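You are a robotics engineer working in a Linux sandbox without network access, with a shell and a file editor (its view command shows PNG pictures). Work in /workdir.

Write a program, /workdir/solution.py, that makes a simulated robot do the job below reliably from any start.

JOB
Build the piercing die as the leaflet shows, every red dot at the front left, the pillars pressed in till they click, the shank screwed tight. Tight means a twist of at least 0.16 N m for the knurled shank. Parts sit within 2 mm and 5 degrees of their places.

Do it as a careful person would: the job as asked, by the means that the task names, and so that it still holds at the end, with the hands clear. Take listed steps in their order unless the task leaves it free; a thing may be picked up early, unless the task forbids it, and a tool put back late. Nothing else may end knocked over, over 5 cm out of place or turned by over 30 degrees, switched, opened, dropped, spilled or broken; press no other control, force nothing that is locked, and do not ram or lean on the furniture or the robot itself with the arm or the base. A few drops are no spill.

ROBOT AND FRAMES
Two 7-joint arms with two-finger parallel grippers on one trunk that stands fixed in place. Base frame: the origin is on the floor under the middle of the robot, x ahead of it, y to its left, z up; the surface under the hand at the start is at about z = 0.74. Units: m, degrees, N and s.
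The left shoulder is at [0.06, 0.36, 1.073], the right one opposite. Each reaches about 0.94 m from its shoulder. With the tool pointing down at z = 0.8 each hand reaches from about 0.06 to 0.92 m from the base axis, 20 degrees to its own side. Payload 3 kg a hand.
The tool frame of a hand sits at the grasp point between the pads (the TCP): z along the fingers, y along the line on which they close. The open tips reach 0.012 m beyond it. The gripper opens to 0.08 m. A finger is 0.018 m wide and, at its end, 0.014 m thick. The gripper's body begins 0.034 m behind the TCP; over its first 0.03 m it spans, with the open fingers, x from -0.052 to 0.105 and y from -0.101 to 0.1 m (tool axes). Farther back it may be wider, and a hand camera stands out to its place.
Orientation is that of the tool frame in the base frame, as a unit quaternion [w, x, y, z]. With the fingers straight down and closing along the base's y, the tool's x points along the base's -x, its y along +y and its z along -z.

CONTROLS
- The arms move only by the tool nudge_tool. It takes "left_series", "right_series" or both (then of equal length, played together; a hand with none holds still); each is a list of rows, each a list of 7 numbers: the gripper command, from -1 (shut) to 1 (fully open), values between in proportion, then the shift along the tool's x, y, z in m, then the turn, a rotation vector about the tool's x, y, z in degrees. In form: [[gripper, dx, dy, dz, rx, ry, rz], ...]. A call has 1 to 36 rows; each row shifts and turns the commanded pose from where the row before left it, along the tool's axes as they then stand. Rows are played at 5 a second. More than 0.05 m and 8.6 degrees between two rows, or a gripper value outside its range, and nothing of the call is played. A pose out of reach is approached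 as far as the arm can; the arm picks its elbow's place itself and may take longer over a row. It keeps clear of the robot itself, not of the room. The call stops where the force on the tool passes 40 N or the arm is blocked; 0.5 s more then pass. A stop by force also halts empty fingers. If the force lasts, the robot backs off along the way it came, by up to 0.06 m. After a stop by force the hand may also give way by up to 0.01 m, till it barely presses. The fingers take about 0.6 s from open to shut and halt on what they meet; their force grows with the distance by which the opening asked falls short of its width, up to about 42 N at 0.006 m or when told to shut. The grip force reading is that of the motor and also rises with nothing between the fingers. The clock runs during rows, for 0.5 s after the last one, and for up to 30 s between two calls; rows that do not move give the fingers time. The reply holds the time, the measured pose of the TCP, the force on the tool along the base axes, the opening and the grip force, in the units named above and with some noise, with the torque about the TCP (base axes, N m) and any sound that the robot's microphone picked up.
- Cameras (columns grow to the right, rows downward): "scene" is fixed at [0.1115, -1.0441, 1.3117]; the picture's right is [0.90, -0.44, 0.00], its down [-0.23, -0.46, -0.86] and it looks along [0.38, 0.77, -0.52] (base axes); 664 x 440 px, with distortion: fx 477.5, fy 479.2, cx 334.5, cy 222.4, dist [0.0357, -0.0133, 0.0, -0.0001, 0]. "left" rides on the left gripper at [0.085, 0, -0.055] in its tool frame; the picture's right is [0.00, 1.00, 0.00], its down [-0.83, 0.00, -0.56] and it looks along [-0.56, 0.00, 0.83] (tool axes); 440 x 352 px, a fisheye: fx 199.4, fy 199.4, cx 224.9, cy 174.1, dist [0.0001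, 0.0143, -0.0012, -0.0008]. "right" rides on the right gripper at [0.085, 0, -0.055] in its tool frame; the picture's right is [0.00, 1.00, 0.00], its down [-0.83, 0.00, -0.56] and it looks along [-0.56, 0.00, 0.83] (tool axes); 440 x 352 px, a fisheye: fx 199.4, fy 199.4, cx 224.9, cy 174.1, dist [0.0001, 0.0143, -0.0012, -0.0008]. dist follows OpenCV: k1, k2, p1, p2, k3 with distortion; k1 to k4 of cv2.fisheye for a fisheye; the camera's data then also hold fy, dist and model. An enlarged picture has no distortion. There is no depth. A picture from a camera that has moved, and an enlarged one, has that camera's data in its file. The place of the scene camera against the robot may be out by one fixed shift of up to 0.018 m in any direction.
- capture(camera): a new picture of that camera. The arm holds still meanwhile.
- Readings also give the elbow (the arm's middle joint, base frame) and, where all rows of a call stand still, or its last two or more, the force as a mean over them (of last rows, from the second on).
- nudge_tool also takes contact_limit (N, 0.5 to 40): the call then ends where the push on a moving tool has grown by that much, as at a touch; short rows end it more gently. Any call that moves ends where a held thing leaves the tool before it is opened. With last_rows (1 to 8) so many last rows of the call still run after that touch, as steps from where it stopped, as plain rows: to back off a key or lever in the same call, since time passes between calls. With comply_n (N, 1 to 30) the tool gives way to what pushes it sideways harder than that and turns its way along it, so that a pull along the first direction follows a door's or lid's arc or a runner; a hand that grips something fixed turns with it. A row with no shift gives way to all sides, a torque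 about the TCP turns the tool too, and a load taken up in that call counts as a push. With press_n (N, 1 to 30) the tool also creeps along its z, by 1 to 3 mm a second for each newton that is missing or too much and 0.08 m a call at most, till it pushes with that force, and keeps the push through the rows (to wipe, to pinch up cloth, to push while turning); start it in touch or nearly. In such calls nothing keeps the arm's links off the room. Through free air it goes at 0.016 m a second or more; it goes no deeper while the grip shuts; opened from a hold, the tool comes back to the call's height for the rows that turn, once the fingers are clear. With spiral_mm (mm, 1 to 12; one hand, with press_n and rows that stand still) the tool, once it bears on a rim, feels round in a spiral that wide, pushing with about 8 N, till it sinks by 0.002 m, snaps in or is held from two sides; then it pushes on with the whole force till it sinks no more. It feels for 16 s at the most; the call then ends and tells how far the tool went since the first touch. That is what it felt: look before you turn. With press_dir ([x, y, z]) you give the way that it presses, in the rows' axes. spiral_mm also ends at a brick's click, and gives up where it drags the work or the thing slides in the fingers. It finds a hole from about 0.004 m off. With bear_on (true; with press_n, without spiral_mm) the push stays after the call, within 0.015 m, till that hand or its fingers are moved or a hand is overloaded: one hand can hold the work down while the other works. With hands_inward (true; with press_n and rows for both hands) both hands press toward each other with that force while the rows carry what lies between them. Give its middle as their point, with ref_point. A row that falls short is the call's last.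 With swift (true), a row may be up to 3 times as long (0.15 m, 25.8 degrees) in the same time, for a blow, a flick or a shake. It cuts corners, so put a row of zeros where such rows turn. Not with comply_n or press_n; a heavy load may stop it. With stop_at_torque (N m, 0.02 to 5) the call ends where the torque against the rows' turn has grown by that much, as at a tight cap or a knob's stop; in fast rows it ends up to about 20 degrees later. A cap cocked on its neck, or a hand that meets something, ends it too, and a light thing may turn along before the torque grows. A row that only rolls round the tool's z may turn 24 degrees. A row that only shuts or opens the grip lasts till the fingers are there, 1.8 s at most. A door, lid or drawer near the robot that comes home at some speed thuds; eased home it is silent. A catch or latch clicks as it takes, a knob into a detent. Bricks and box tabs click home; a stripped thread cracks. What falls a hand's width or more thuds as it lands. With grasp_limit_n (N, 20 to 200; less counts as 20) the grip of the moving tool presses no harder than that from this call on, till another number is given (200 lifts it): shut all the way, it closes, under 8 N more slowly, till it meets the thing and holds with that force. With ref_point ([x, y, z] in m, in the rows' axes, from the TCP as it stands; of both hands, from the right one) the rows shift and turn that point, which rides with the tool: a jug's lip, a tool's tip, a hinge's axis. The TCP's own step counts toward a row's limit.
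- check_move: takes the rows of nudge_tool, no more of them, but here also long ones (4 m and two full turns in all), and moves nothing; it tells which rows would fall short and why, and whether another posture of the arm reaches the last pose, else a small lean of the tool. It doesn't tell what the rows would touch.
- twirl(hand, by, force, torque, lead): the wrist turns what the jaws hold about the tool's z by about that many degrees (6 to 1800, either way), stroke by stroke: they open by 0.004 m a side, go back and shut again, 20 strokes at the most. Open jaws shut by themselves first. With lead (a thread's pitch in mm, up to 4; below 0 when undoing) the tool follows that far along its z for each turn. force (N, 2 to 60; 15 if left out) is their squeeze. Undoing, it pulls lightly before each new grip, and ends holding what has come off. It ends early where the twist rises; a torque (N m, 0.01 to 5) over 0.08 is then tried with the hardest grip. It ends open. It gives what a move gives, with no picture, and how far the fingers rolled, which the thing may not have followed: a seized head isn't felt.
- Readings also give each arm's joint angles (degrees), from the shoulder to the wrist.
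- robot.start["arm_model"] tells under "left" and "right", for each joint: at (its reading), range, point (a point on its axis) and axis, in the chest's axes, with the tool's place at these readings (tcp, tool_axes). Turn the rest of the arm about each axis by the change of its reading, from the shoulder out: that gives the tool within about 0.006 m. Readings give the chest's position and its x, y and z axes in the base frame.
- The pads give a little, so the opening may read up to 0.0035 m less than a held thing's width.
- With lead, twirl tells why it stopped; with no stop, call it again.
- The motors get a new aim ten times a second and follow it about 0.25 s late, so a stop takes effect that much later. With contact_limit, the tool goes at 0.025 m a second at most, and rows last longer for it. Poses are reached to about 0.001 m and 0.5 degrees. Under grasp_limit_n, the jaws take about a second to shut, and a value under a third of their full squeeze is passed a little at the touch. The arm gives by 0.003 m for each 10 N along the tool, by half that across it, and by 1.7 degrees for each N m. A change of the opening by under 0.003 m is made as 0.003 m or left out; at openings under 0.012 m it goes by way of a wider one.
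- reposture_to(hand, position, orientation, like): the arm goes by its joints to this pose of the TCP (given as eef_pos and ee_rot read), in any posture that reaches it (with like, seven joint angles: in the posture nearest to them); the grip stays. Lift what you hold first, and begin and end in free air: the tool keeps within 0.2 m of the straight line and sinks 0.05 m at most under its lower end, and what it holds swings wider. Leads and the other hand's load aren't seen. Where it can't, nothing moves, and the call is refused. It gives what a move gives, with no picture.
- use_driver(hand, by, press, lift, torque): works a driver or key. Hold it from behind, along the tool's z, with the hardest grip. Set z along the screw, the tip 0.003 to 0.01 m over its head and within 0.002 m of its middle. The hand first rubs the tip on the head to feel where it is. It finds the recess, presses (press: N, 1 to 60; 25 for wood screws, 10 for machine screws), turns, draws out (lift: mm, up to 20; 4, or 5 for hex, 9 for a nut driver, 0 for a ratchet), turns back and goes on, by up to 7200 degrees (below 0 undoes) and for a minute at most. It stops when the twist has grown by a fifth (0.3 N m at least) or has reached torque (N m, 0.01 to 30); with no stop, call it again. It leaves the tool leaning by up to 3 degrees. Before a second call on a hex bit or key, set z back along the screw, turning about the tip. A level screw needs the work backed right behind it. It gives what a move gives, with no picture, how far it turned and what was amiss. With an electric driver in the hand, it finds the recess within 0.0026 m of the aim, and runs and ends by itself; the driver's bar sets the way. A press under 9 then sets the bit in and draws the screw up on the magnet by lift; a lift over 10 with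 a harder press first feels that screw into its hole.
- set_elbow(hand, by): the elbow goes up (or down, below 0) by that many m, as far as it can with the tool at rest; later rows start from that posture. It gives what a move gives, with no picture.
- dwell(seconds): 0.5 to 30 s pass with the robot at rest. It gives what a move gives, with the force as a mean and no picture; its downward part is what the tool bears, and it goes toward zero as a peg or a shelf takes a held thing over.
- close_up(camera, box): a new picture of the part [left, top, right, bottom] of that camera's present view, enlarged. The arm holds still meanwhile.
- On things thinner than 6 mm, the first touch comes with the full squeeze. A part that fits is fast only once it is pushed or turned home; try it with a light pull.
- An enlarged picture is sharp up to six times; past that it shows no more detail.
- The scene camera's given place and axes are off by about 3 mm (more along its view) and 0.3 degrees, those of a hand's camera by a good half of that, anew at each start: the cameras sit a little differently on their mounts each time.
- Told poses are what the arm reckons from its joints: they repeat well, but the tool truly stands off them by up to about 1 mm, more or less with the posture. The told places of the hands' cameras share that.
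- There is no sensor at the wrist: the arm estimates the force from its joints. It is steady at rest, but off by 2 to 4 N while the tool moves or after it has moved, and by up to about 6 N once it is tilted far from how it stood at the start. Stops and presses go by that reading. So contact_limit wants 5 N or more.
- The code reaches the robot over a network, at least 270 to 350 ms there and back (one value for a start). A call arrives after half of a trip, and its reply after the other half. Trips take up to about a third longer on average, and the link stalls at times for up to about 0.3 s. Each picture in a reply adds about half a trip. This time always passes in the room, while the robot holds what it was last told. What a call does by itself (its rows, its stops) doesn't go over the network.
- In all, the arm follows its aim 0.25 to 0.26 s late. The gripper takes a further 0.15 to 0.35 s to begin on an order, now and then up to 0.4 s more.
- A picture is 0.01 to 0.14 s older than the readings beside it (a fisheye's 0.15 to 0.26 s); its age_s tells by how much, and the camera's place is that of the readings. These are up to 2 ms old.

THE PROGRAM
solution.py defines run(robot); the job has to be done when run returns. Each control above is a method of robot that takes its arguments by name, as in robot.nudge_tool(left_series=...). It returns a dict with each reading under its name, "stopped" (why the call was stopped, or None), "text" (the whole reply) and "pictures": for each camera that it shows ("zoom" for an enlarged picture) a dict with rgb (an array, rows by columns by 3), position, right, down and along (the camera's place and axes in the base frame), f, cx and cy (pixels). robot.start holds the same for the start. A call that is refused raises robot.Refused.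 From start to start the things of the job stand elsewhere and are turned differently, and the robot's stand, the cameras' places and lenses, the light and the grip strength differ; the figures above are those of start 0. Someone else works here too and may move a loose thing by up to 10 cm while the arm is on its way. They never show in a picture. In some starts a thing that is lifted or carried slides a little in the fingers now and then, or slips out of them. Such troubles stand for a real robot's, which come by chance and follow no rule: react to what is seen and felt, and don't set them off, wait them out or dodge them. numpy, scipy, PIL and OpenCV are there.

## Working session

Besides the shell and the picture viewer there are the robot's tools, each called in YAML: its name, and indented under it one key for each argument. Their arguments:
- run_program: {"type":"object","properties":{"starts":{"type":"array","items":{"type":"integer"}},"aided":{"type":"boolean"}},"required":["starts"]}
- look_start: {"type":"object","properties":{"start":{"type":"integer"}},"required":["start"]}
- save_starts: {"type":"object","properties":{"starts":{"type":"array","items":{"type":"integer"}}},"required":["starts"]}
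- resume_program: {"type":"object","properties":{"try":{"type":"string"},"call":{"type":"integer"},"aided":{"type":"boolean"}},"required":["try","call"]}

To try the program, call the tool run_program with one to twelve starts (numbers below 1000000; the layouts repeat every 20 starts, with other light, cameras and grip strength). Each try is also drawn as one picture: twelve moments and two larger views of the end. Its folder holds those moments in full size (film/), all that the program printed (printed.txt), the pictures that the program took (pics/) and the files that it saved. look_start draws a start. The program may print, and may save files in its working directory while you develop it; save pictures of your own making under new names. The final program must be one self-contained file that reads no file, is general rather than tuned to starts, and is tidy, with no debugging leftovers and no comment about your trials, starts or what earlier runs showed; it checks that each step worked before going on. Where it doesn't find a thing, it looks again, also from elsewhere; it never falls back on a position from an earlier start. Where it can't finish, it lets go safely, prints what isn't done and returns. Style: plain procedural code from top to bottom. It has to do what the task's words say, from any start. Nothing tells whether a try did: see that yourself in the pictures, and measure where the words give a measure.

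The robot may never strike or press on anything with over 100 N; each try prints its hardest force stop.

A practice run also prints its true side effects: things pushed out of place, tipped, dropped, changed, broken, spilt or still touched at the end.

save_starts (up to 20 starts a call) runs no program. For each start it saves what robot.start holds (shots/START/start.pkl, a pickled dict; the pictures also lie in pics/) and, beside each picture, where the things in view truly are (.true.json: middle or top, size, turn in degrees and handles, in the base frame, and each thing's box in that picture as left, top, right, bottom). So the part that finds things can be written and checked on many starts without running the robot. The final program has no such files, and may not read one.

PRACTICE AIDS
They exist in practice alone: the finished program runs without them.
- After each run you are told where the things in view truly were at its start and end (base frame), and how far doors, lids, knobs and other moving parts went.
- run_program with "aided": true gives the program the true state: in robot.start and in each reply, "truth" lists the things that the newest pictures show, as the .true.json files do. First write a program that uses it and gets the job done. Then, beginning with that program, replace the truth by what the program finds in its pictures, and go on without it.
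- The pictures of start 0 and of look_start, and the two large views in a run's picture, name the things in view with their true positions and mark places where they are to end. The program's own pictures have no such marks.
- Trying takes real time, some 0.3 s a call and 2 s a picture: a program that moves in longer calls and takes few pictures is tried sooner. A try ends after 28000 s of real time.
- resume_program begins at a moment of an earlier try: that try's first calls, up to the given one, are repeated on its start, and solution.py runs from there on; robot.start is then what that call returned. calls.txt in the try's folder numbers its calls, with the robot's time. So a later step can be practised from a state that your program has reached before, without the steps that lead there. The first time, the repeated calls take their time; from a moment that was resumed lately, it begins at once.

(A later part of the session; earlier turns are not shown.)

```bash
cd /workdir/dev; cat s3.py s3b.py s4.py
```

```text
# ---------------------------------------------------------------- the arms

def note(reply):
    READ.update({key: value for key, value in reply.items() if key != "pictures"})
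    return reply


def measured(hand):
    w, x, y, z = READ[hand + "_ee_rot"]
    pose = shift(*READ[hand + "_eef_pos"])
    pose[:3, :3] = Rotation.from_quat([x, y, z, w]).as_matrix()
    return pose


def joints_of(hand):
    return np.array(READ[hand + "_joint angles"], float)


def set_up(robot):
    global ROBOT
    ROBOT = robot
    note(robot.start)
    THINGS.clear()
    for hand in SIDE:
        model = robot.start["arm_model"][hand]
        chest = shift(*READ["chest position"])
        chest[:3, :3] = np.array(READ["chest axes"]).T
        tool = shift(*model["tcp"])
        tool[:3, :3] = Rotation.from_matrix(np.array(model["tool_axes"]).T).as_matrix()
        axes = np.array(model["axis"]) @ chest[:3, :3].T
        lens = robot.start["pictures"][hand]
        ARM[hand] = {"aim": measured(hand), "gap": READ[hand + "_width"], "held": None,
                     "mount": np.eye(4), "calibrated": False, "lens": lens,
                     "camera": inv(measured(hand)) @ camera_pose(lens),
                     "at": np.array(model["at"]), "range": np.array(model["range"]), "tool": chest @ tool,
                     "points": apply(chest, model["point"]),
                     "axes": axes / norm(axes, axis=1, keepdims=True)}


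def between(a, b, share):
    pose = a @ twist(np.r_[0, 0, 0, np.radians(rotation_between(a, b)) * share])
    pose[:3, 3] = a[:3, 3] + share * (b[:3, 3] - a[:3, 3])
    return pose


def rows_along(start, poses, gap, step=0.04, spin=8.0):
    """The rows that lead from start through the poses."""
    rows = []
    for goal in poses:
        count = int(np.ceil(max(norm(goal[:3, 3] - start[:3, 3]) / step,
                                norm(rotation_between(start, goal)) / spin, 1)))
        before = start
        for i in range(count):
            pose = between(start, goal, (i + 1) / count)
            rows.append([float(np.clip(gap / 0.04 - 1, -1, 1))] + apply(inv(before), pose[:3, 3]).tolist()
                        + rotation_between(before, pose).tolist())
            before = pose
        start = goal
    return rows


def move(hand, *poses, step=0.04, rest=0, **options):
    """Lead the tool through the poses. Returns why it was stopped, or None."""
    arm = ARM[hand]
    rows = rows_along(arm["aim"], poses, arm["gap"], step)
    rows += [rows[0][:1] + [0.0] * 6] * rest
    for first in range(0, len(rows), 36):
        reply = note(ROBOT.nudge_tool(**{hand + "_series": rows[first:first + 36]}, **options))
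        carry_along(hand)
        DEBUG_reply(hand, reply, poses[-1], options)  # DEBUG
        if reply["stopped"]:
            here = measured(hand)
            if "row's line" in reply["stopped"] and len(poses) == 1:
                way = poses[0][:3, 3] - arm["aim"][:3, 3]
                here = between(arm["aim"], poses[0], (here[:3, 3] - arm["aim"][:3, 3]) @ way / (way @ way))
            arm["aim"] = here
            return reply["stopped"]
    if norm(measured(hand)[:3, 3] - poses[-1][:3, 3]) > 8 * MM:
        arm["aim"] = measured(hand)
        return "it fell short"
    arm["aim"] = poses[-1]
    return None


def truly(hand, pose):
    """What to aim at so that the tool, which lags behind its aim a little, comes to this pose."""
    return pose @ inv(measured(hand)) @ ARM[hand]["aim"]


def set_gap(hand, gap, **options):
    ARM[hand]["gap"] = min(gap, 0.08)
    return move(hand, ARM[hand]["aim"], rest=2, **options)


def carry_along(hand):
    if ARM[hand]["held"]:
        ARM[hand]["held"]["pose"] = measured(hand) @ ARM[hand]["grip"]


# ---------------------------------------------------------------- the cameras

def camera_pose(picture):
    pose = shift(*picture["position"])
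    pose[:3, :3] = Rotation.from_matrix(np.c_[picture["right"], picture["down"], picture["along"]]).as_matrix()
    return pose


def fisheye_pixels(lens, slopes):
    """Where directions, given as right and down over along, show in the plain picture."""
    radius = norm(slopes, axis=1, keepdims=True) + 1e-9
    angle = np.arctan(radius)
    angle = angle * (1 + sum(k * angle ** (2 * i + 2) for i, k in enumerate(lens["dist"])))
    return slopes / radius * angle * lens["f"] + [lens["cx"], lens["cy"]]


def box_for(lens, middle, half):
    """The box whose enlargement shows a square of directions."""
    height, width = lens["rgb"].shape[:2]
    centre = fisheye_pixels(lens, middle[None])[0]
    low = fisheye_pixels(lens, middle - np.diag([half, half])).diagonal().copy()
    high = fisheye_pixels(lens, middle + np.diag([half, half])).diagonal().copy()
    for _ in range(8):
        corners = np.array([[x, y] for x in (low[0], high[0]) for y in (low[1], high[1])])
        angles = (corners - [lens["cx"], lens["cy"]]) / lens["f"]
        radius = norm(angles, axis=1, keepdims=True) + 1e-9
        slopes = angles / radius * np.tan(np.minimum(radius, 1.25))
        low = centre + (low - centre) * np.clip(half / np.maximum(middle - slopes.min(0), 1e-3), 0.7, 1.3) ** 0.7
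        high = centre + (high - centre) * np.clip(half / np.maximum(slopes.max(0) - middle, 1e-3), 0.7, 1.3) ** 0.7
    low = np.clip(low, 0, [width - 12, height - 12])
    high = np.clip(high, low + 12, [width, height])
    return [round(float(v), 1) for v in (*low, *high)]


def photo(hand, points):
    """An enlarged picture from the hand's camera that just shows these points."""
    arm = ARM[hand]
    seen = apply(inv(measured(hand) @ arm["camera"]), points)
    slopes = np.clip(seen[:, :2] / np.maximum(seen[:, 2:], 0.02), [-1.5, -1.25], [1.5, 0.9])
    half = max(np.ptp(slopes, axis=0).max() / 2, 0.15)
    box = box_for(arm["lens"], (slopes.min(0) + slopes.max(0)) / 2, half)
    zoom = ROBOT.close_up(camera=hand, box=box)["pictures"]["zoom"]
    told = camera_pose(zoom)
    picture = {"rgb": np.asarray(zoom["rgb"]), "f": zoom["f"], "centre": np.array([zoom["cx"], zoom["cy"]]) - 0.5,
               "told": told, "pose": told @ arm["mount"], "tool": told @ inv(arm["camera"]),
               "hand": hand, "width": READ[hand + "_width"]}
    DEBUG_keep(picture)  # DEBUG
    return picture


def project(picture, points):
    seen = apply(inv(picture["pose"]), points)
    return picture["f"] * seen[..., :2] / np.maximum(seen[..., 2:], 1e-3) + picture["centre"]


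def around(middle, reach):
    return np.asarray(middle) + reach * np.array([[1, 0, 0], [-1, 0, 0], [0, 1, 0], [0, -1, 0]])


# ---------------------------------------------------------------- reach

def forward(hand, joints):
    """The tool's pose, and a point on each joint's axis with that axis, for these joint angles."""
    arm = ARM[hand]
    rotation, offset = np.eye(3), np.zeros(3)
    points, axes = [], []
    for point, axis, angle in zip(arm["points"], arm["axes"], np.radians(joints - arm["at"])):
        points.append(rotation @ point + offset)
        axes.append(rotation @ axis)
        rotation = rotation @ cv2.Rodrigues(axis * angle)[0]
        offset = points[-1] - rotation @ point
    pose = shift(*offset)
    pose[:3, :3] = rotation
    return pose @ arm["tool"], np.array(points), np.array(axes)


def heading(hand, pose):
    away = pose[:3, 3] - ARM[hand]["points"][0]
    return float(np.degrees(np.arctan2(away[1], away[0])))


def unwound_yaw(hand, pose):
    """The pose's yaw, on that full turn which the wrist can take."""
    middle = heading(hand, pose) - 45 * SIDE[hand]
    return middle + wrap(yaw_of(pose) - middle)


def posture(hand, pose):
    """Elbow-up joint angles that reach the pose, or None."""
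    arm = ARM[hand]
    swing = -SIDE[hand] * heading(hand, pose)
    rest = np.array([swing, 15, 0, 110, 0, 55, swing + SIDE[hand] * unwound_yaw(hand, pose)])
    joints = rest.copy()
    for i in range(30):
        tool, points, axes = forward(hand, joints)
        miss = np.r_[pose[:3, 3] - tool[:3, 3], 0.3 * cv2.Rodrigues(pose[:3, :3] @ tool[:3, :3].T)[0].ravel()]
        if i > 3 and norm(miss) < 0.5 * MM:
            return joints
        jacobian = np.r_[np.cross(axes, tool[:3, 3] - points).T, 0.3 * axes.T]
        solver = jacobian.T @ inv(jacobian @ jacobian.T + 1e-4 * np.eye(6))
        pull = np.radians(rest - joints) * [0, 0, 0.3, 0, 0, 0, 0] * (i < 4)
        step = np.degrees(solver @ (miss - jacobian @ pull) + pull)
        joints = np.clip(joints + step / max(1, np.abs(step).max() / 25), *arm["range"].T)
    return None


def strain(hand, pose):
    """0 for a pose in easy reach, up to 1 near a limit of the arm, more for one that it should not take."""
    wrist = pose[:3, 3] - 0.207 * pose[:3, 2] - ARM[hand]["points"][0]
    along = wrist @ pose[:3, 2]
    stretch = np.hypot(along, norm(wrist - along * pose[:3, 2]) - 0.088)
    joints = posture(hand, pose) if stretch < 0.713 else None
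    if joints is None:
        return 9.0
    room = np.minimum(joints - ARM[hand]["range"][:, 0], ARM[hand]["range"][:, 1] - joints)
    return float(max(0, (stretch - 0.66) / 0.053, (25 - room.min()) / 20))


# ---------------------------------------------------------------- fitting shapes to pictures

def in_sight(picture, points, own=None):
    """Which points lie in the picture with nothing known before them."""
    pixels = project(picture, points)
    seen = (pixels > 3).all(1) & (pixels < np.array(picture["rgb"].shape[1::-1]) - 4).all(1)
    if not seen.any():
        return seen
    eye, middle = picture["pose"][:3, 3], points[seen].mean(0)
    ray, spread = middle - eye, norm(points[seen] - middle, axis=1).max()
    screens = [(picture["tool"], hand_solids(picture["width"])[:6], 0 if own and own["state"] == "held" else MM, 0)]
    for thing in THINGS:
        away = thing["pose"][:3, 3] - eye
        aside = norm(away - ray * np.clip(away @ ray / (ray @ ray), 0, 1))
        if thing is not own and aside < spread + thing["radius"] + thing["height"]:
            screens.append((thing["pose"], thing["solids"], 0.5 * MM, 0.3 * MM))
    if own is not None:
        screens.append((own["pose"], own["solids"], -0.7 * MM, 3.2 * MM if own["kind"] == "spring" else 1.2 * MM))
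    for pose, solids, grow, trim in screens:
        if seen.any():
            back = inv(pose)
            seen[seen] = ~blocked(solids, apply(back, eye), apply(back, points[seen]), grow, trim)
    return seen


def showing(pictures, point, reach):
    """The pictures that may show something within this reach of the point."""
    chosen = []
    for picture in pictures:
        depth = apply(inv(picture["pose"]), point)[2]
        half = np.array(picture["rgb"].shape[1::-1]) / 2
        if depth > 0.01 and (np.abs(project(picture, point) - half) < half + reach * picture["f"] / depth).all():
            chosen.append(picture)
    return chosen


def edges_in(picture, thing):
    """The thing's edge points that the picture should show, in the thing's frame."""
    edges = [thing["edges"]]
    if thing["round"]:
        eye = apply(inv(thing["pose"]), picture["pose"][:3, 3])
        for _, _, low, high, radius, _ in thing["solids"] / MM:
            if np.hypot(*eye[:2]) > 1.3 * radius * MM:
                for side in (-1, 1):
                    angle = np.arctan2(eye[1], eye[0]) + side * np.arccos(radius * MM / np.hypot(*eye[:2]))
                    x, y = radius * np.cos(angle), radius * np.sin(angle)
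                    edges.append(line((x, y, low + 2), (x, y, high - 3), 2.5))
    edges = np.vstack(edges)
    return edges[in_sight(picture, apply(thing["pose"], edges[:, :3]), thing)]


def smooth(picture):
    if "smooth" not in picture:
        picture["smooth"] = cv2.GaussianBlur(16 * np.sqrt(picture["rgb"].astype(np.float32) + 8), (0, 0), 0.7)
    return picture["smooth"]


def pixels_and_normals(picture, pose, edges):
    pixels = project(picture, apply(pose, edges[:, :3]))
    along = project(picture, apply(pose, edges[:, :3] + 0.1 * MM * edges[:, 3:])) - pixels
    along /= norm(along, axis=1, keepdims=True) + 1e-12
    return pixels, along[:, ::-1] * [1, -1]


def nearest_edges(picture, pixels, normals, blur):
    """For each pixel, how far along its normal the likeliest edge lies, and how much that counts."""
    steps = np.arange(-int(3 * blur) - 2.5, int(3 * blur) + 2.6, 0.5)
    profile = 0
    for aside in (-1.5, 0, 1.5):
        places = (pixels + aside * normals[:, ::-1] * [-1, 1])[:, None] + steps[:, None] * normals[:, None]
        profile = profile + cv2.remap(smooth(picture), places.astype(np.float32), None, cv2.INTER_CUBIC,
                                      borderMode=cv2.BORDER_REPLICATE) / 3
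    slope = norm(profile[:, 2:] - profile[:, :-2], axis=2)
    before, peak, after = slope[:, :-2], slope[:, 1:-1], slope[:, 2:]
    offsets = steps[2:-2] + 0.25 * (before - after) / np.minimum(before - 2 * peak + after, -1e-6)
    strength = np.where((peak >= before) & (peak > after) & (peak > 2), peak / (peak + 8), 0)
    weights = strength * np.exp(-0.5 * np.minimum(np.abs(offsets) / blur, 9) ** 2)
    best = weights.argmax(1)[:, None]
    return np.take_along_axis(offsets, best, 1)[:, 0], np.take_along_axis(weights, best, 1)[:, 0]


def leverage(frame, points, forces):
    """How the misfits change with a small shift and turn of the frame that carries the points."""
    forces = forces @ frame[:3, :3]
    return np.c_[forces, np.cross(apply(inv(frame), points), forces)]


def fit(things, pictures, play, pivot=None, reach=1.0 * MM, mount_play=None):
    """Move the things as one till their edges lie on those in the pictures. Returns how well they do, 0 to 1.

    play tells how far they may shift (mm) and turn (degrees) along the axes of the pivot. With mount_play
    the camera's seat on the hand is fitted too.
    """
    pairs = [(picture, thing) for thing in things
             for picture in showing(pictures, top_of(thing), thing["radius"] + thing["height"] / 2)]
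    pivot = things[0]["pose"] if pivot is None else pivot
    units = np.tile(np.r_[[MM] * 3, [np.radians(1)] * 3], 2)
    play = np.r_[play, np.zeros(6) if mount_play is None else mount_play] * units
    moved, score = np.zeros(12), 0.0
    for count, share in enumerate((1, 0.7, 0.5, 0.35, 0.25, 0.15, 0.1, 0, 0, 0)):
        if count in (0, 4):
            shown = [edges_in(picture, thing) for picture, thing in pairs]
        matrix, target, counted = np.eye(12), -moved, []
        for (picture, thing), edges in zip(pairs, shown):
            if len(edges) < 6:
                continue
            points = apply(thing["pose"], edges[:, :3])
            seen = apply(inv(picture["pose"]), points)
            scale = picture["f"] / seen[:, 2].mean()
            pixels, normals = pixels_and_normals(picture, thing["pose"], edges)
            offsets, weights = nearest_edges(picture, pixels, normals, max(max(share * reach, 0.15 * MM) * scale, 0.9))
            forces = np.c_[normals, -(normals * seen[:, :2]).sum(1) / seen[:, 2]] * picture["f"] / seen[:, 2:]
            forces = forces @ picture["pose"][:3, :3].T
            rates = np.c_[leverage(pivot, points, forces), -leverage(picture["pose"], points, forces)] * play
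            trust = weights / (1 + (0.3 * MM * scale) ** 2)
            matrix += rates.T @ (rates * trust[:, None])
            target += rates.T @ (trust * offsets)
            counted.append(weights)
        if not counted:
            return 0.0
        step = np.linalg.solve(matrix, target)
        moved += step
        change = pivot @ twist((step * play)[:6]) @ inv(pivot)
        pivot = change @ pivot
        for thing in things:
            thing["pose"] = change @ thing["pose"]
        if mount_play is not None:
            for picture in pictures:
                picture["pose"] = picture["pose"] @ twist((step * play)[6:])
        score = float(np.concatenate(counted).mean())
    return score
```

```bash
cd /workdir/dev; cat s5.py s6.py s7.py
```

```text
# ---------------------------------------------------------------- finding things

FAMILIES = [("lower shoe", "upper shoe", "die block", "stripper plate", "punch plate"), ("collar", "spring"),
            ("shank",), ("pillar",), ("rack",), ("dowel",),
            tuple(size + " button" for size in SIZES), tuple(size + " punch" for size in SIZES)]


def known(kind, state=None):
    return [thing for thing in THINGS if thing["kind"] == kind and state in (None, thing["state"])]


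def forget(thing):
    THINGS[:] = [other for other in THINGS if other is not thing]


def missing():
    return [kind for kind in SHAPES if len(known(kind)) < 1 + (kind in TWICE)]


def grain(image):
    """For each pixel the strength of its edge, from 0 to 1, with twice the edge's angle as its phase."""
    dx, dy = cv2.Sobel(image, -1, 1, 0, scale=1 / 8), cv2.Sobel(image, -1, 0, 1, scale=1 / 8)
    doubled = np.dstack([(dx * dx - dy * dy).sum(2), 2 * (dx * dy).sum(2)])
    return doubled / (norm(doubled, axis=2, keepdims=True) + 36)


def onto_plane(picture, pixels, z):
    """Where the rays through these pixels meet a level plane."""
    slopes = (np.atleast_2d(pixels) - picture["centre"]) / picture["f"]
    rays = np.c_[slopes, np.ones(len(slopes))] @ picture["pose"][:3, :3].T
    eye = picture["pose"][:3, 3]
    return eye + rays * (z - eye[2]) / np.minimum(rays[:, 2:], -0.05)


def coarse(picture, point, cell):
    """The picture blurred to the size of a cell at that point, and its grain."""
    pixels = max(cell * picture["f"] / norm(point - picture["pose"][:3, 3]), 1)
    pixels = 1.5 ** round(np.log(pixels) / np.log(1.5))
    if pixels not in picture:
        image = cv2.GaussianBlur(smooth(picture), (0, 0), 0.4 * pixels)
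        picture[pixels] = image, grain(image * pixels)
    return picture[pixels]


def from_above(picture, image, corner, size, cell, z):
    """An image of the picture's size laid onto a level plane, with columns along x and rows along y."""
    back = inv(picture["pose"])
    lens = np.array([[picture["f"], 0, picture["centre"][0]], [0, picture["f"], picture["centre"][1]], [0, 0, 1]])
    plane = lens @ np.c_[back[:3, :2] * cell, apply(back, [*corner, z])]
    return cv2.warpPerspective(image, plane, tuple(size), flags=cv2.INTER_LINEAR | cv2.WARP_INVERSE_MAP)


def blank(picture):
    return np.ones(picture["rgb"].shape[:2], np.float32)


def paint_out(picture, mask, points):
    if apply(inv(picture["pose"]), points)[:, 2].min() > 0.01:
        cv2.fillConvexPoly(mask, cv2.convexHull(project(picture, points).round().astype(np.int32)), 0)


def unexplained(picture):
    """1 where the picture's rings are not those of a known thing."""
    mask = blank(picture)
    for thing in THINGS:
        if thing["round"]:
            rims = [ring(thing["radius"] / MM + 1.5, z)[:, :3] for z in (0, thing["height"] / MM)]
            paint_out(picture, mask, apply(thing["pose"], np.vstack(rims)))
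        for x, y, radius in thing.get("holes", []):
            paint_out(picture, mask, apply(thing["pose"], ring(radius + 1.5, thing["height"] / MM, x, y)[:, :3]))
    return mask


def ring_places(pictures, radius, z, cell=1.25 * MM):
    """The places where the pictures agree on a level ring of about this radius, best first."""
    reach = int(radius / cell) + 4
    spot = np.arange(-reach, reach + 1) + 1j * np.arange(-reach, reach + 1)[:, None]
    kernel = np.exp(-(np.abs(spot) - radius / cell) ** 2 / 1.5) * np.exp(2j * np.angle(spot))
    kernel /= np.abs(kernel).sum()
    spans = np.array([onto_plane(picture, np.array([(0, 0), (1, 0), (0, 1), (1, 1)]) * picture["rgb"].shape[1::-1], z)
                      for picture in pictures])[..., :2].clip([0.1, -1.1], [1.1, 0.8])
    low = spans.min((0, 1))
    total, views = np.zeros((2, *((spans.max((0, 1)) - low) / cell).astype(int)[::-1] + 1), np.float32)
    for picture, span in zip(pictures, spans):
        first, last = (((end - low) / cell).astype(int) for end in (span.min(0), span.max(0)))
        if (last - first).min() < 2 * reach:
            continue
        layers = np.dstack([coarse(picture, np.r_[span.mean(0), z], cell)[0], unexplained(picture)])
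        layers, inside = (from_above(picture, image, low + first * cell, last - first, cell, z)
                          for image in (layers, blank(picture)))
        edges = grain(layers[..., :3].copy()) * layers[..., 3:]
        answer = cv2.filter2D(edges[..., 0], -1, kernel.real) + cv2.filter2D(edges[..., 1], -1, kernel.imag)
        inside = cv2.erode(inside, np.ones((2 * reach - 3,) * 2), borderValue=0)
        window = np.s_[first[1]:last[1], first[0]:last[0]]
        total[window] += cv2.GaussianBlur(cv2.dilate(answer, np.ones((3, 3))), (0, 0), 1) * inside
        views[window] += inside
    agreed = total / (views + 0.5)
    rows, columns = np.nonzero((agreed >= cv2.dilate(agreed, np.ones((reach, reach)))) & (agreed > 0.12))
    return [np.r_[low + cell * np.array([columns[i], rows[i]]), z] for i in np.argsort(-agreed[rows, columns])]


def best_pose(thing, pictures, poses, cell):
    """Put the thing at that one of the poses where its edges, read at the cell's size, show best."""
    total, middle = np.zeros(len(poses)), poses[:, :3, 3].mean(0)
    thing["pose"] = poses[len(poses) // 2]
    for picture in showing(pictures, middle + thing["height"] * UP, thing["radius"] + np.ptp(poses[:, 0, 3]) / 4):
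        edges = edges_in(picture, thing) if thing["round"] else thing["edges"][::4]
        if len(edges):
            points, along = (part @ poses[:, :3, :3].transpose(0, 2, 1) for part in (edges[:, :3], edges[:, 3:]))
            points = points + poses[:, None, :3, 3]
            pixels = project(picture, points)
            dx, dy = np.moveaxis(project(picture, points + 0.1 * MM * along) - pixels, 2, 0)
            found = cv2.remap(coarse(picture, middle, cell)[1], pixels.astype(np.float32), None, cv2.INTER_LINEAR)
            total -= ((found[..., 0] * (dx * dx - dy * dy) + found[..., 1] * 2 * dx * dy) / (dx * dx + dy * dy + 1e-12)).sum(1)
    thing["pose"] = poses[total.argmax()]


def hues(picture):
    """The picture's colours against the bench's."""
    return np.log(smooth(picture) / ARM[picture["hand"]]["bench"])


def colours_at(picture, points):
    return cv2.remap(hues(picture), project(picture, points)[None].astype(np.float32), None, cv2.INTER_NEAREST)[0]


def has_its_colour(thing, pictures):
    points = apply(thing["pose"], thing["face"])
    samples = []
    for picture in showing(pictures, top_of(thing), thing["radius"]):
        seen = points[in_sight(picture, points, thing)]
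        if len(seen):
            depths = (0, 6, 12, 18) if thing["colour"] in ("brass", "yellow") else (0,)
            samples += [colours_at(picture, seen - depth * MM * thing["pose"][:3, 2]) for depth in depths]
    if not samples:
        return False
    red, green, blue = np.vstack(samples).T
    tint, light, warmth = np.median(blue - red), np.median(green), np.percentile(red - green, 75)
    thing["DEBUG_colour"] = np.round([tint, light, warmth], 3)  # DEBUG
    return {"blue": tint > 0.33, "steel": 0.06 < tint < 0.33 and light > -0.13,
            "black": 0.06 < tint < 0.33 and light < 0.02,
            "brass": tint < -0.08 and warmth > 0.04, "yellow": tint < -0.08 and warmth <= 0.04}[thing["colour"]]


def red_dots(picture):
    red, green, blue = np.moveaxis(hues(picture), 2, 0)
    _, _, stats, middles = cv2.connectedComponentsWithStats(((red - green > 0.1) & (blue - green > 0.03)).astype(np.uint8))
    return [middle for (_, _, w, h, area), middle in zip(stats[1:], middles[1:])
            if area > 20 and area > 0.55 * w * h and 0.4 < w / h < 2.5]


def is_free(point, but=""):
    """Whether no known thing, but for those of one kind, takes up this point."""
    return all(distance_to(thing["solids"], apply(inv(thing["pose"]), [point]))[0] > 2 * MM
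               for thing in THINGS if thing["kind"] != but)


def swung_round(kind, pictures, place, anchor):
    """A flat thing that has its anchor point above that place, turned as the pictures show it."""
    thing = new_thing(kind, np.eye(4))
    poses = [standing(*place[:2], yaw) @ shift(-anchor[0], -anchor[1]) for yaw in np.arange(0, 360, 1.2)]
    best_pose(thing, pictures, np.array(poses), 2.5 * MM)
    return thing


def guesses(family, pictures):
    """Lists of things that might be there, one list for each place."""
    shape = SHAPES[family[len(family) // 2]]
    if shape["round"]:
        top = TABLE + IN_RACK.get(family[0], shape["height"])
        places = ring_places(pictures, norm(shape["edges"][0, :2]) + 0.3 * MM, top - 0.5 * MM)
        places = [place for place in places if is_free(np.r_[place[:2], TABLE + 4 * MM], "rack" * (family[0] in IN_RACK))
                  and not (family == ("dowel",) and is_free(np.r_[place[:2], TABLE + 20 * MM], "leaflet"))]
        return [[new_thing(kind, standing(*place[:2], z=TABLE + IN_RACK.get(kind, SHAPES[kind]["height"])
                                          - SHAPES[kind]["height"])) for kind in family] for place in places[:10]]
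    if family == ("rack",):
        return [[swung_round("rack", pictures, top_of(thing), (75 * MM, 0))] for thing in known("shank") + known("pillar")]
    lists, places = [], []
    for picture in pictures:
        for pixel in red_dots(picture):
            place = onto_plane(picture, pixel, TABLE + 16 * MM)[0]
            if is_free(np.r_[place[:2], TABLE + 4 * MM]) and all(norm(place - old) > 15 * MM for old in places):
                places.append(place)
                lists.append([swung_round(kind, pictures, onto_plane(picture, pixel, TABLE + SHAPES[kind]["height"])[0],
                                          SHAPES[kind]["dot"]) for kind in family if kind in missing()])
    return lists


def take_stock(pictures, wanted=None):
    """Add the missing things that the pictures show."""
    for family in FAMILIES:
        if not set(family) & set(missing()) & set(wanted or SHAPES):
            continue
        winners = []
        for things in guesses(family, pictures):
            rated = [(fit([thing], pictures, [3, 3, 0, 0, 0, 1.5], reach=3 * MM), thing) for thing in things
                     if "colour" not in thing or has_its_colour(thing, pictures)]
            DEBUG_rated(things, rated)  # DEBUG
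            winners += sorted(rated, key=lambda entry: -entry[0])[:1]
        for score, thing in sorted(winners, key=lambda entry: -entry[0]):
            spot = apply(thing["pose"], [0, 0, 0.85 * thing["height"]])
            if thing["kind"] == "rack":
                spot = apply(thing["pose"], [0, 18 * MM, 20 * MM])
            if score > 0.25 and thing["kind"] in missing() and is_free(spot):
                thing["DEBUG_score"] = score  # DEBUG
                THINGS.append(thing)


def find_leaflet(pictures, cell=3 * MM):
    """Add the leaflet, found by its foot: a straight pale edge of known length behind the lower shoe."""
    corner, size = known("lower shoe")[0]["pose"][:2, 3] + [0.03, -0.51], np.array([130, 340])
    pale, views = np.zeros((2, *size[::-1]), np.float32)
    for picture in pictures:
        red, _, blue = np.moveaxis(hues(picture), 2, 0)
        pale += from_above(picture, np.float32(blue - red > 0.08) - 0.5, corner, size, cell, TABLE)
        views += from_above(picture, blank(picture), corner, size, cell, TABLE)
    pale /= views + 0.3
    spot = (np.arange(-85, 86) + 1j * np.arange(-85, 86)[:, None]) * cell / MM
    best = (0.0, None)
    for yaw in np.arange(-36, 36.1, 1.0):
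        turned = spot * np.exp(-1j * np.radians(yaw))
        board = (np.abs(turned.real - 10) < 10) & (np.abs(turned.imag) < 210)
        border = (np.abs(turned.real) < 20) & (np.abs(turned.imag) < 240) & ~board
        answer = cv2.filter2D(pale, -1, board / board.sum() - border / border.sum(), borderType=cv2.BORDER_CONSTANT)
        row, column = np.unravel_index(answer.argmax(), answer.shape)
        best = max(best, (answer.max(), (*(corner + cell * np.array([column, row])), yaw)), key=lambda entry: entry[0])
    if best[0] > 0.4:
        THINGS.append(new_thing("leaflet", standing(*best[1]) @ turn("y", 30), "fixed"))
        THINGS[-1]["DEBUG_score"] = best[0]  # DEBUG


# ---------------------------------------------------------------- keeping clear

def skin_of(solids, spacing):
    """Points spread over the solids' faces."""
    points = []
    for x, y, low, high, a, b in solids:
        spans = ((x - a, x + a), (y - (b or a), y + (b or a)), (low, high))
        grid = np.stack(np.meshgrid(*[np.linspace(*span, int(np.ptp(span) / spacing) + 2) for span in spans]), -1)
        outer = np.ones(grid.shape[:3], bool)
        outer[1:-1, 1:-1, 1:-1] = False
        grid = grid[outer]
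        if not b:
            away = grid[:, :2] - [x, y]
            grid[:, :2] = [x, y] + away * a / np.maximum(norm(away, axis=1, keepdims=True), a)
        points.append(grid)
    return np.vstack(points)


BODY_SKIN = np.vstack([skin_of(hand_solids(0)[4:9], 11 * MM), skin_of(hand_solids(0)[9:], 25 * MM)])
FINGER_SKIN = skin_of(hand_solids(0)[[1, 3]], 5 * MM)


def hand_skin(gap):
    finger = FINGER_SKIN + [0, gap / 2, 0]
    return np.vstack([finger, finger * [1, -1, 1], BODY_SKIN])


def clearance(points, skip=(), enough=30 * MM):
    """How far the points stay from all known things, each taken with the room under it."""
    nearest = enough
    for thing in THINGS:
        if thing["state"] == "held" or any(thing is other for other in skip):
            continue
        upright = thing["pose"][2, 2] > 0.99
        reach = 1.2 * thing["radius"] + nearest + (0 if upright else thing["height"])
        near = points[(np.abs(points[:, :2] - thing["pose"][:2, 3]) < reach).all(1)]
        if len(near):
            solids = thing["solids"] - [0, 0, upright, 0, 0, 0]
            nearest = min(nearest, distance_to(solids, apply(inv(thing["pose"]), near)).min())
    return nearest


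def room_for(hand, pose):
    """The clearance of the hand and of what it holds, the bench included."""
    arm = ARM[hand]
    points = hand_skin(arm["gap"])
    if arm["held"]:
        points = np.vstack([points, apply(arm["grip"], skin_of(arm["held"]["solids"], 8 * MM))])
    points = apply(pose, points)
    return min(clearance(points), points[:, 2].min() - TABLE)


def polar(hand, pose):
    """A tool pose as distance and heading from the shoulder, height, lean and the wrist's turn."""
    away, angle = pose[:3, 3] - ARM[hand]["points"][0], heading(hand, pose)
    facing = turn("z", -angle) @ pose
    lean = np.cross(UP, -facing[:3, 2])
    lean *= np.arccos(np.clip(-facing[2, 2], -1, 1)) / max(norm(lean), 1e-9)
    middle = -45 * SIDE[hand]
    spin = middle + wrap(yaw_of(twist(np.r_[0, 0, 0, -lean]) @ facing) - middle)
    return np.array([np.hypot(*away[:2]), angle, pose[2, 3], *lean[:2], spin])


def from_polar(hand, values):
    distance, angle, z, lean_x, lean_y, spin = values
    return (shift(*ARM[hand]["points"][0][:2], z) @ turn("z", angle) @ twist([distance, 0, 0, lean_x, lean_y, 0])
            @ tool_pose([0, 0, 0], spin))


def travel(hand, goal, rest=2):
    """Go up, round the shoulder and down to the goal, as low as the things on the bench allow."""
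    start = ARM[hand]["aim"]
    first, last = polar(hand, start), polar(hand, goal)
    change = np.abs(last - first)
    count = int(max(np.hypot(change[0], np.radians(change[1]) * max(first[0], last[0])) / 0.035,
                    (change[1] + change[5] + np.degrees(np.hypot(*change[3:5]))) / 7.5)) + 1
    wanted = min(18 * MM, room_for(hand, start) - 0.5 * MM, room_for(hand, goal) - 0.5 * MM)
    for floor in np.arange(min(first[2], last[2]), 1.25, 0.02):
        ways = first + np.linspace(0, 1, count + 1)[:, None] * (last - first)
        ways[:, 2] = np.maximum(ways[:, 2], floor)
        path = [from_polar(hand, values) for values in ways]
        checks = path[1:-1] + [between(a, b, 0.5) for a, b in zip(path, path[1:])]
        if all(room_for(hand, pose) >= wanted for pose in checks):
            break
    path = [pose for pose in path if np.abs(pose - start).max() > 1e-6 and np.abs(pose - goal).max() > 1e-6]
    stopped = move(hand, *path, goal, rest=rest)
    if stopped:
        raise Trouble(f"the {hand} hand was stopped on its way: {stopped}")


def park(hand):
    pose = tool_pose([0.36, 0.6 * SIDE[hand], 1.1])
    if np.abs(ARM[hand]["aim"] - pose).max() > 0.01:
        travel(hand, pose, rest=0)


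# ---------------------------------------------------------------- looking round

def look_down(hand, x, y):
    """Pictures of the bench before and behind a point, taken from high above it."""
    pose = tool_pose([x + 0.07, y, 1.07], 0, 10)
    away = np.r_[pose[:2, 3] - ARM[hand]["points"][0][:2], 0]
    for step in (0, 2, -2, 4, -4, 6, -6, 8, -8, -10, -12, -14, -16, -18, -20, -24, -28):
        goal = shift(*(step * 0.01 * away / norm(away))) @ pose
        if strain(hand, goal) < 0.8:
            travel(hand, goal)
            return [photo(hand, around([x + ahead, y, TABLE], 0.21)) for ahead in (-0.09, 0.13)]
    return []


def learn_bench_colour(pictures):
    for hand in {picture["hand"] for picture in pictures}:
        pixels = [smooth(picture)[::8, ::8].reshape(-1, 3) for picture in pictures if picture["hand"] == hand]
        ARM[hand]["bench"] = np.median(np.vstack(pixels), 0)


def sweep(places):
    """Look down at each place with the nearer hand."""
    pictures = []
    for hand in SIDE:
        own = [(x, y) for x, y in places if (y > 0) == (hand == "left")]
        if own:
            park("left" if hand == "right" else "right")
        for x, y in own:
            pictures += look_down(hand, x, y)
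    return pictures


def bench_places(stagger):
    x, y = known("lower shoe")[0]["pose"][:2, 3]
    return ([(x - 0.15, y + along + stagger) for along in np.arange(-0.5, 0.61, 0.2)]
            + [(x + 0.05, y + along - stagger) for along in np.arange(0.6, -0.61, -0.2)])


def calibrate(hand):
    """Find how the camera sits on the hand, by turning it round a hole of the lower shoe at two heights."""
    shoe = known("lower shoe")[0]
    hole = apply(shoe["pose"], [-76 * MM * SIDE[hand], 0, shoe["height"]])
    facing = shift(*hole) @ turn("z", heading(hand, shift(*hole)))
    spins = -45 * SIDE[hand] + np.array([-115, 0, 115])
    for lean in range(0, 41, 5):
        poses = [facing @ turn("y", -lean) @ tool_pose([0, 0, height], spin)
                 for height, order in ((0.17, 1), (0.06 + lean * MM, -1)) for spin in spins[::order]]
        if max(strain(hand, pose) for pose in poses) < 0.7:
            break
    park("left" if hand == "right" else "right")
    pictures = []
    for pose in poses:
        while room_for(hand, pose) < 15 * MM or apply(pose, hand_skin(ARM[hand]["gap"]))[:, 2].min() < TABLE + 0.07:
            pose = lifted(pose, 10 * MM)
        travel(hand, pose, rest=3)
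        pictures.append(photo(hand, around(hole, 0.05)))
    for reach in (5 * MM, 2 * MM, 1 * MM):
        score = fit([shoe], pictures, [4, 4, 0, 0, 0, 1], reach=reach, mount_play=[3, 3, 3, 0.25, 0.25, 0.25])
    ARM[hand].update(mount=inv(pictures[0]["told"]) @ pictures[0]["pose"], shoe=shoe["pose"])
    print(hand, "lean", lean, "score", round(score, 2), DEBUG_six(ARM[hand]["mount"]), DEBUG_six(shoe["pose"]))  # DEBUG
    return score


def survey():
    """Find everything on the bench and calibrate both hand cameras."""
    for hand in SIDE:
        move(hand, lifted(ARM[hand]["aim"], max(0.0, 1.08 - ARM[hand]["aim"][2, 3])))
    pictures = []
    for place in ((0.52, -0.2), (0.55, -0.4), (0.52, 0.05), (0.36, -0.1), (0.66, -0.2), (0.5, 0.3), (0.5, -0.65)):
        if not known("lower shoe"):
            pictures += sweep([place])
            learn_bench_colour(pictures)
            take_stock(pictures, ["lower shoe"])
    if not known("lower shoe"):
        raise Trouble("the lower shoe is not to be found")
    known("lower shoe")[0]["state"] = "fixed"
    pictures += sweep(bench_places(0.0))
    learn_bench_colour(pictures)
    find_leaflet(pictures)
    take_stock(pictures, ["pillar"])
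    for hand in SIDE:
        calibrate(hand)
    for picture in pictures:
        picture["pose"] = picture["told"] @ ARM[picture["hand"]]["mount"]
    THINGS[:] = known("lower shoe") + known("leaflet")
    take_stock(pictures)
    for stagger in (0.1, 0.05):
        if missing():
            pictures += sweep(bench_places(stagger))
            if not known("leaflet"):
                find_leaflet(pictures)
            take_stock(pictures)
    for rack in known("rack"):
        rack["state"] = "fixed"
    print("stock", missing(), [(t["kind"], t["pose"][:2, 3].round(3).tolist(), round(t["DEBUG_score"], 2)) for t in THINGS])  # DEBUG
```

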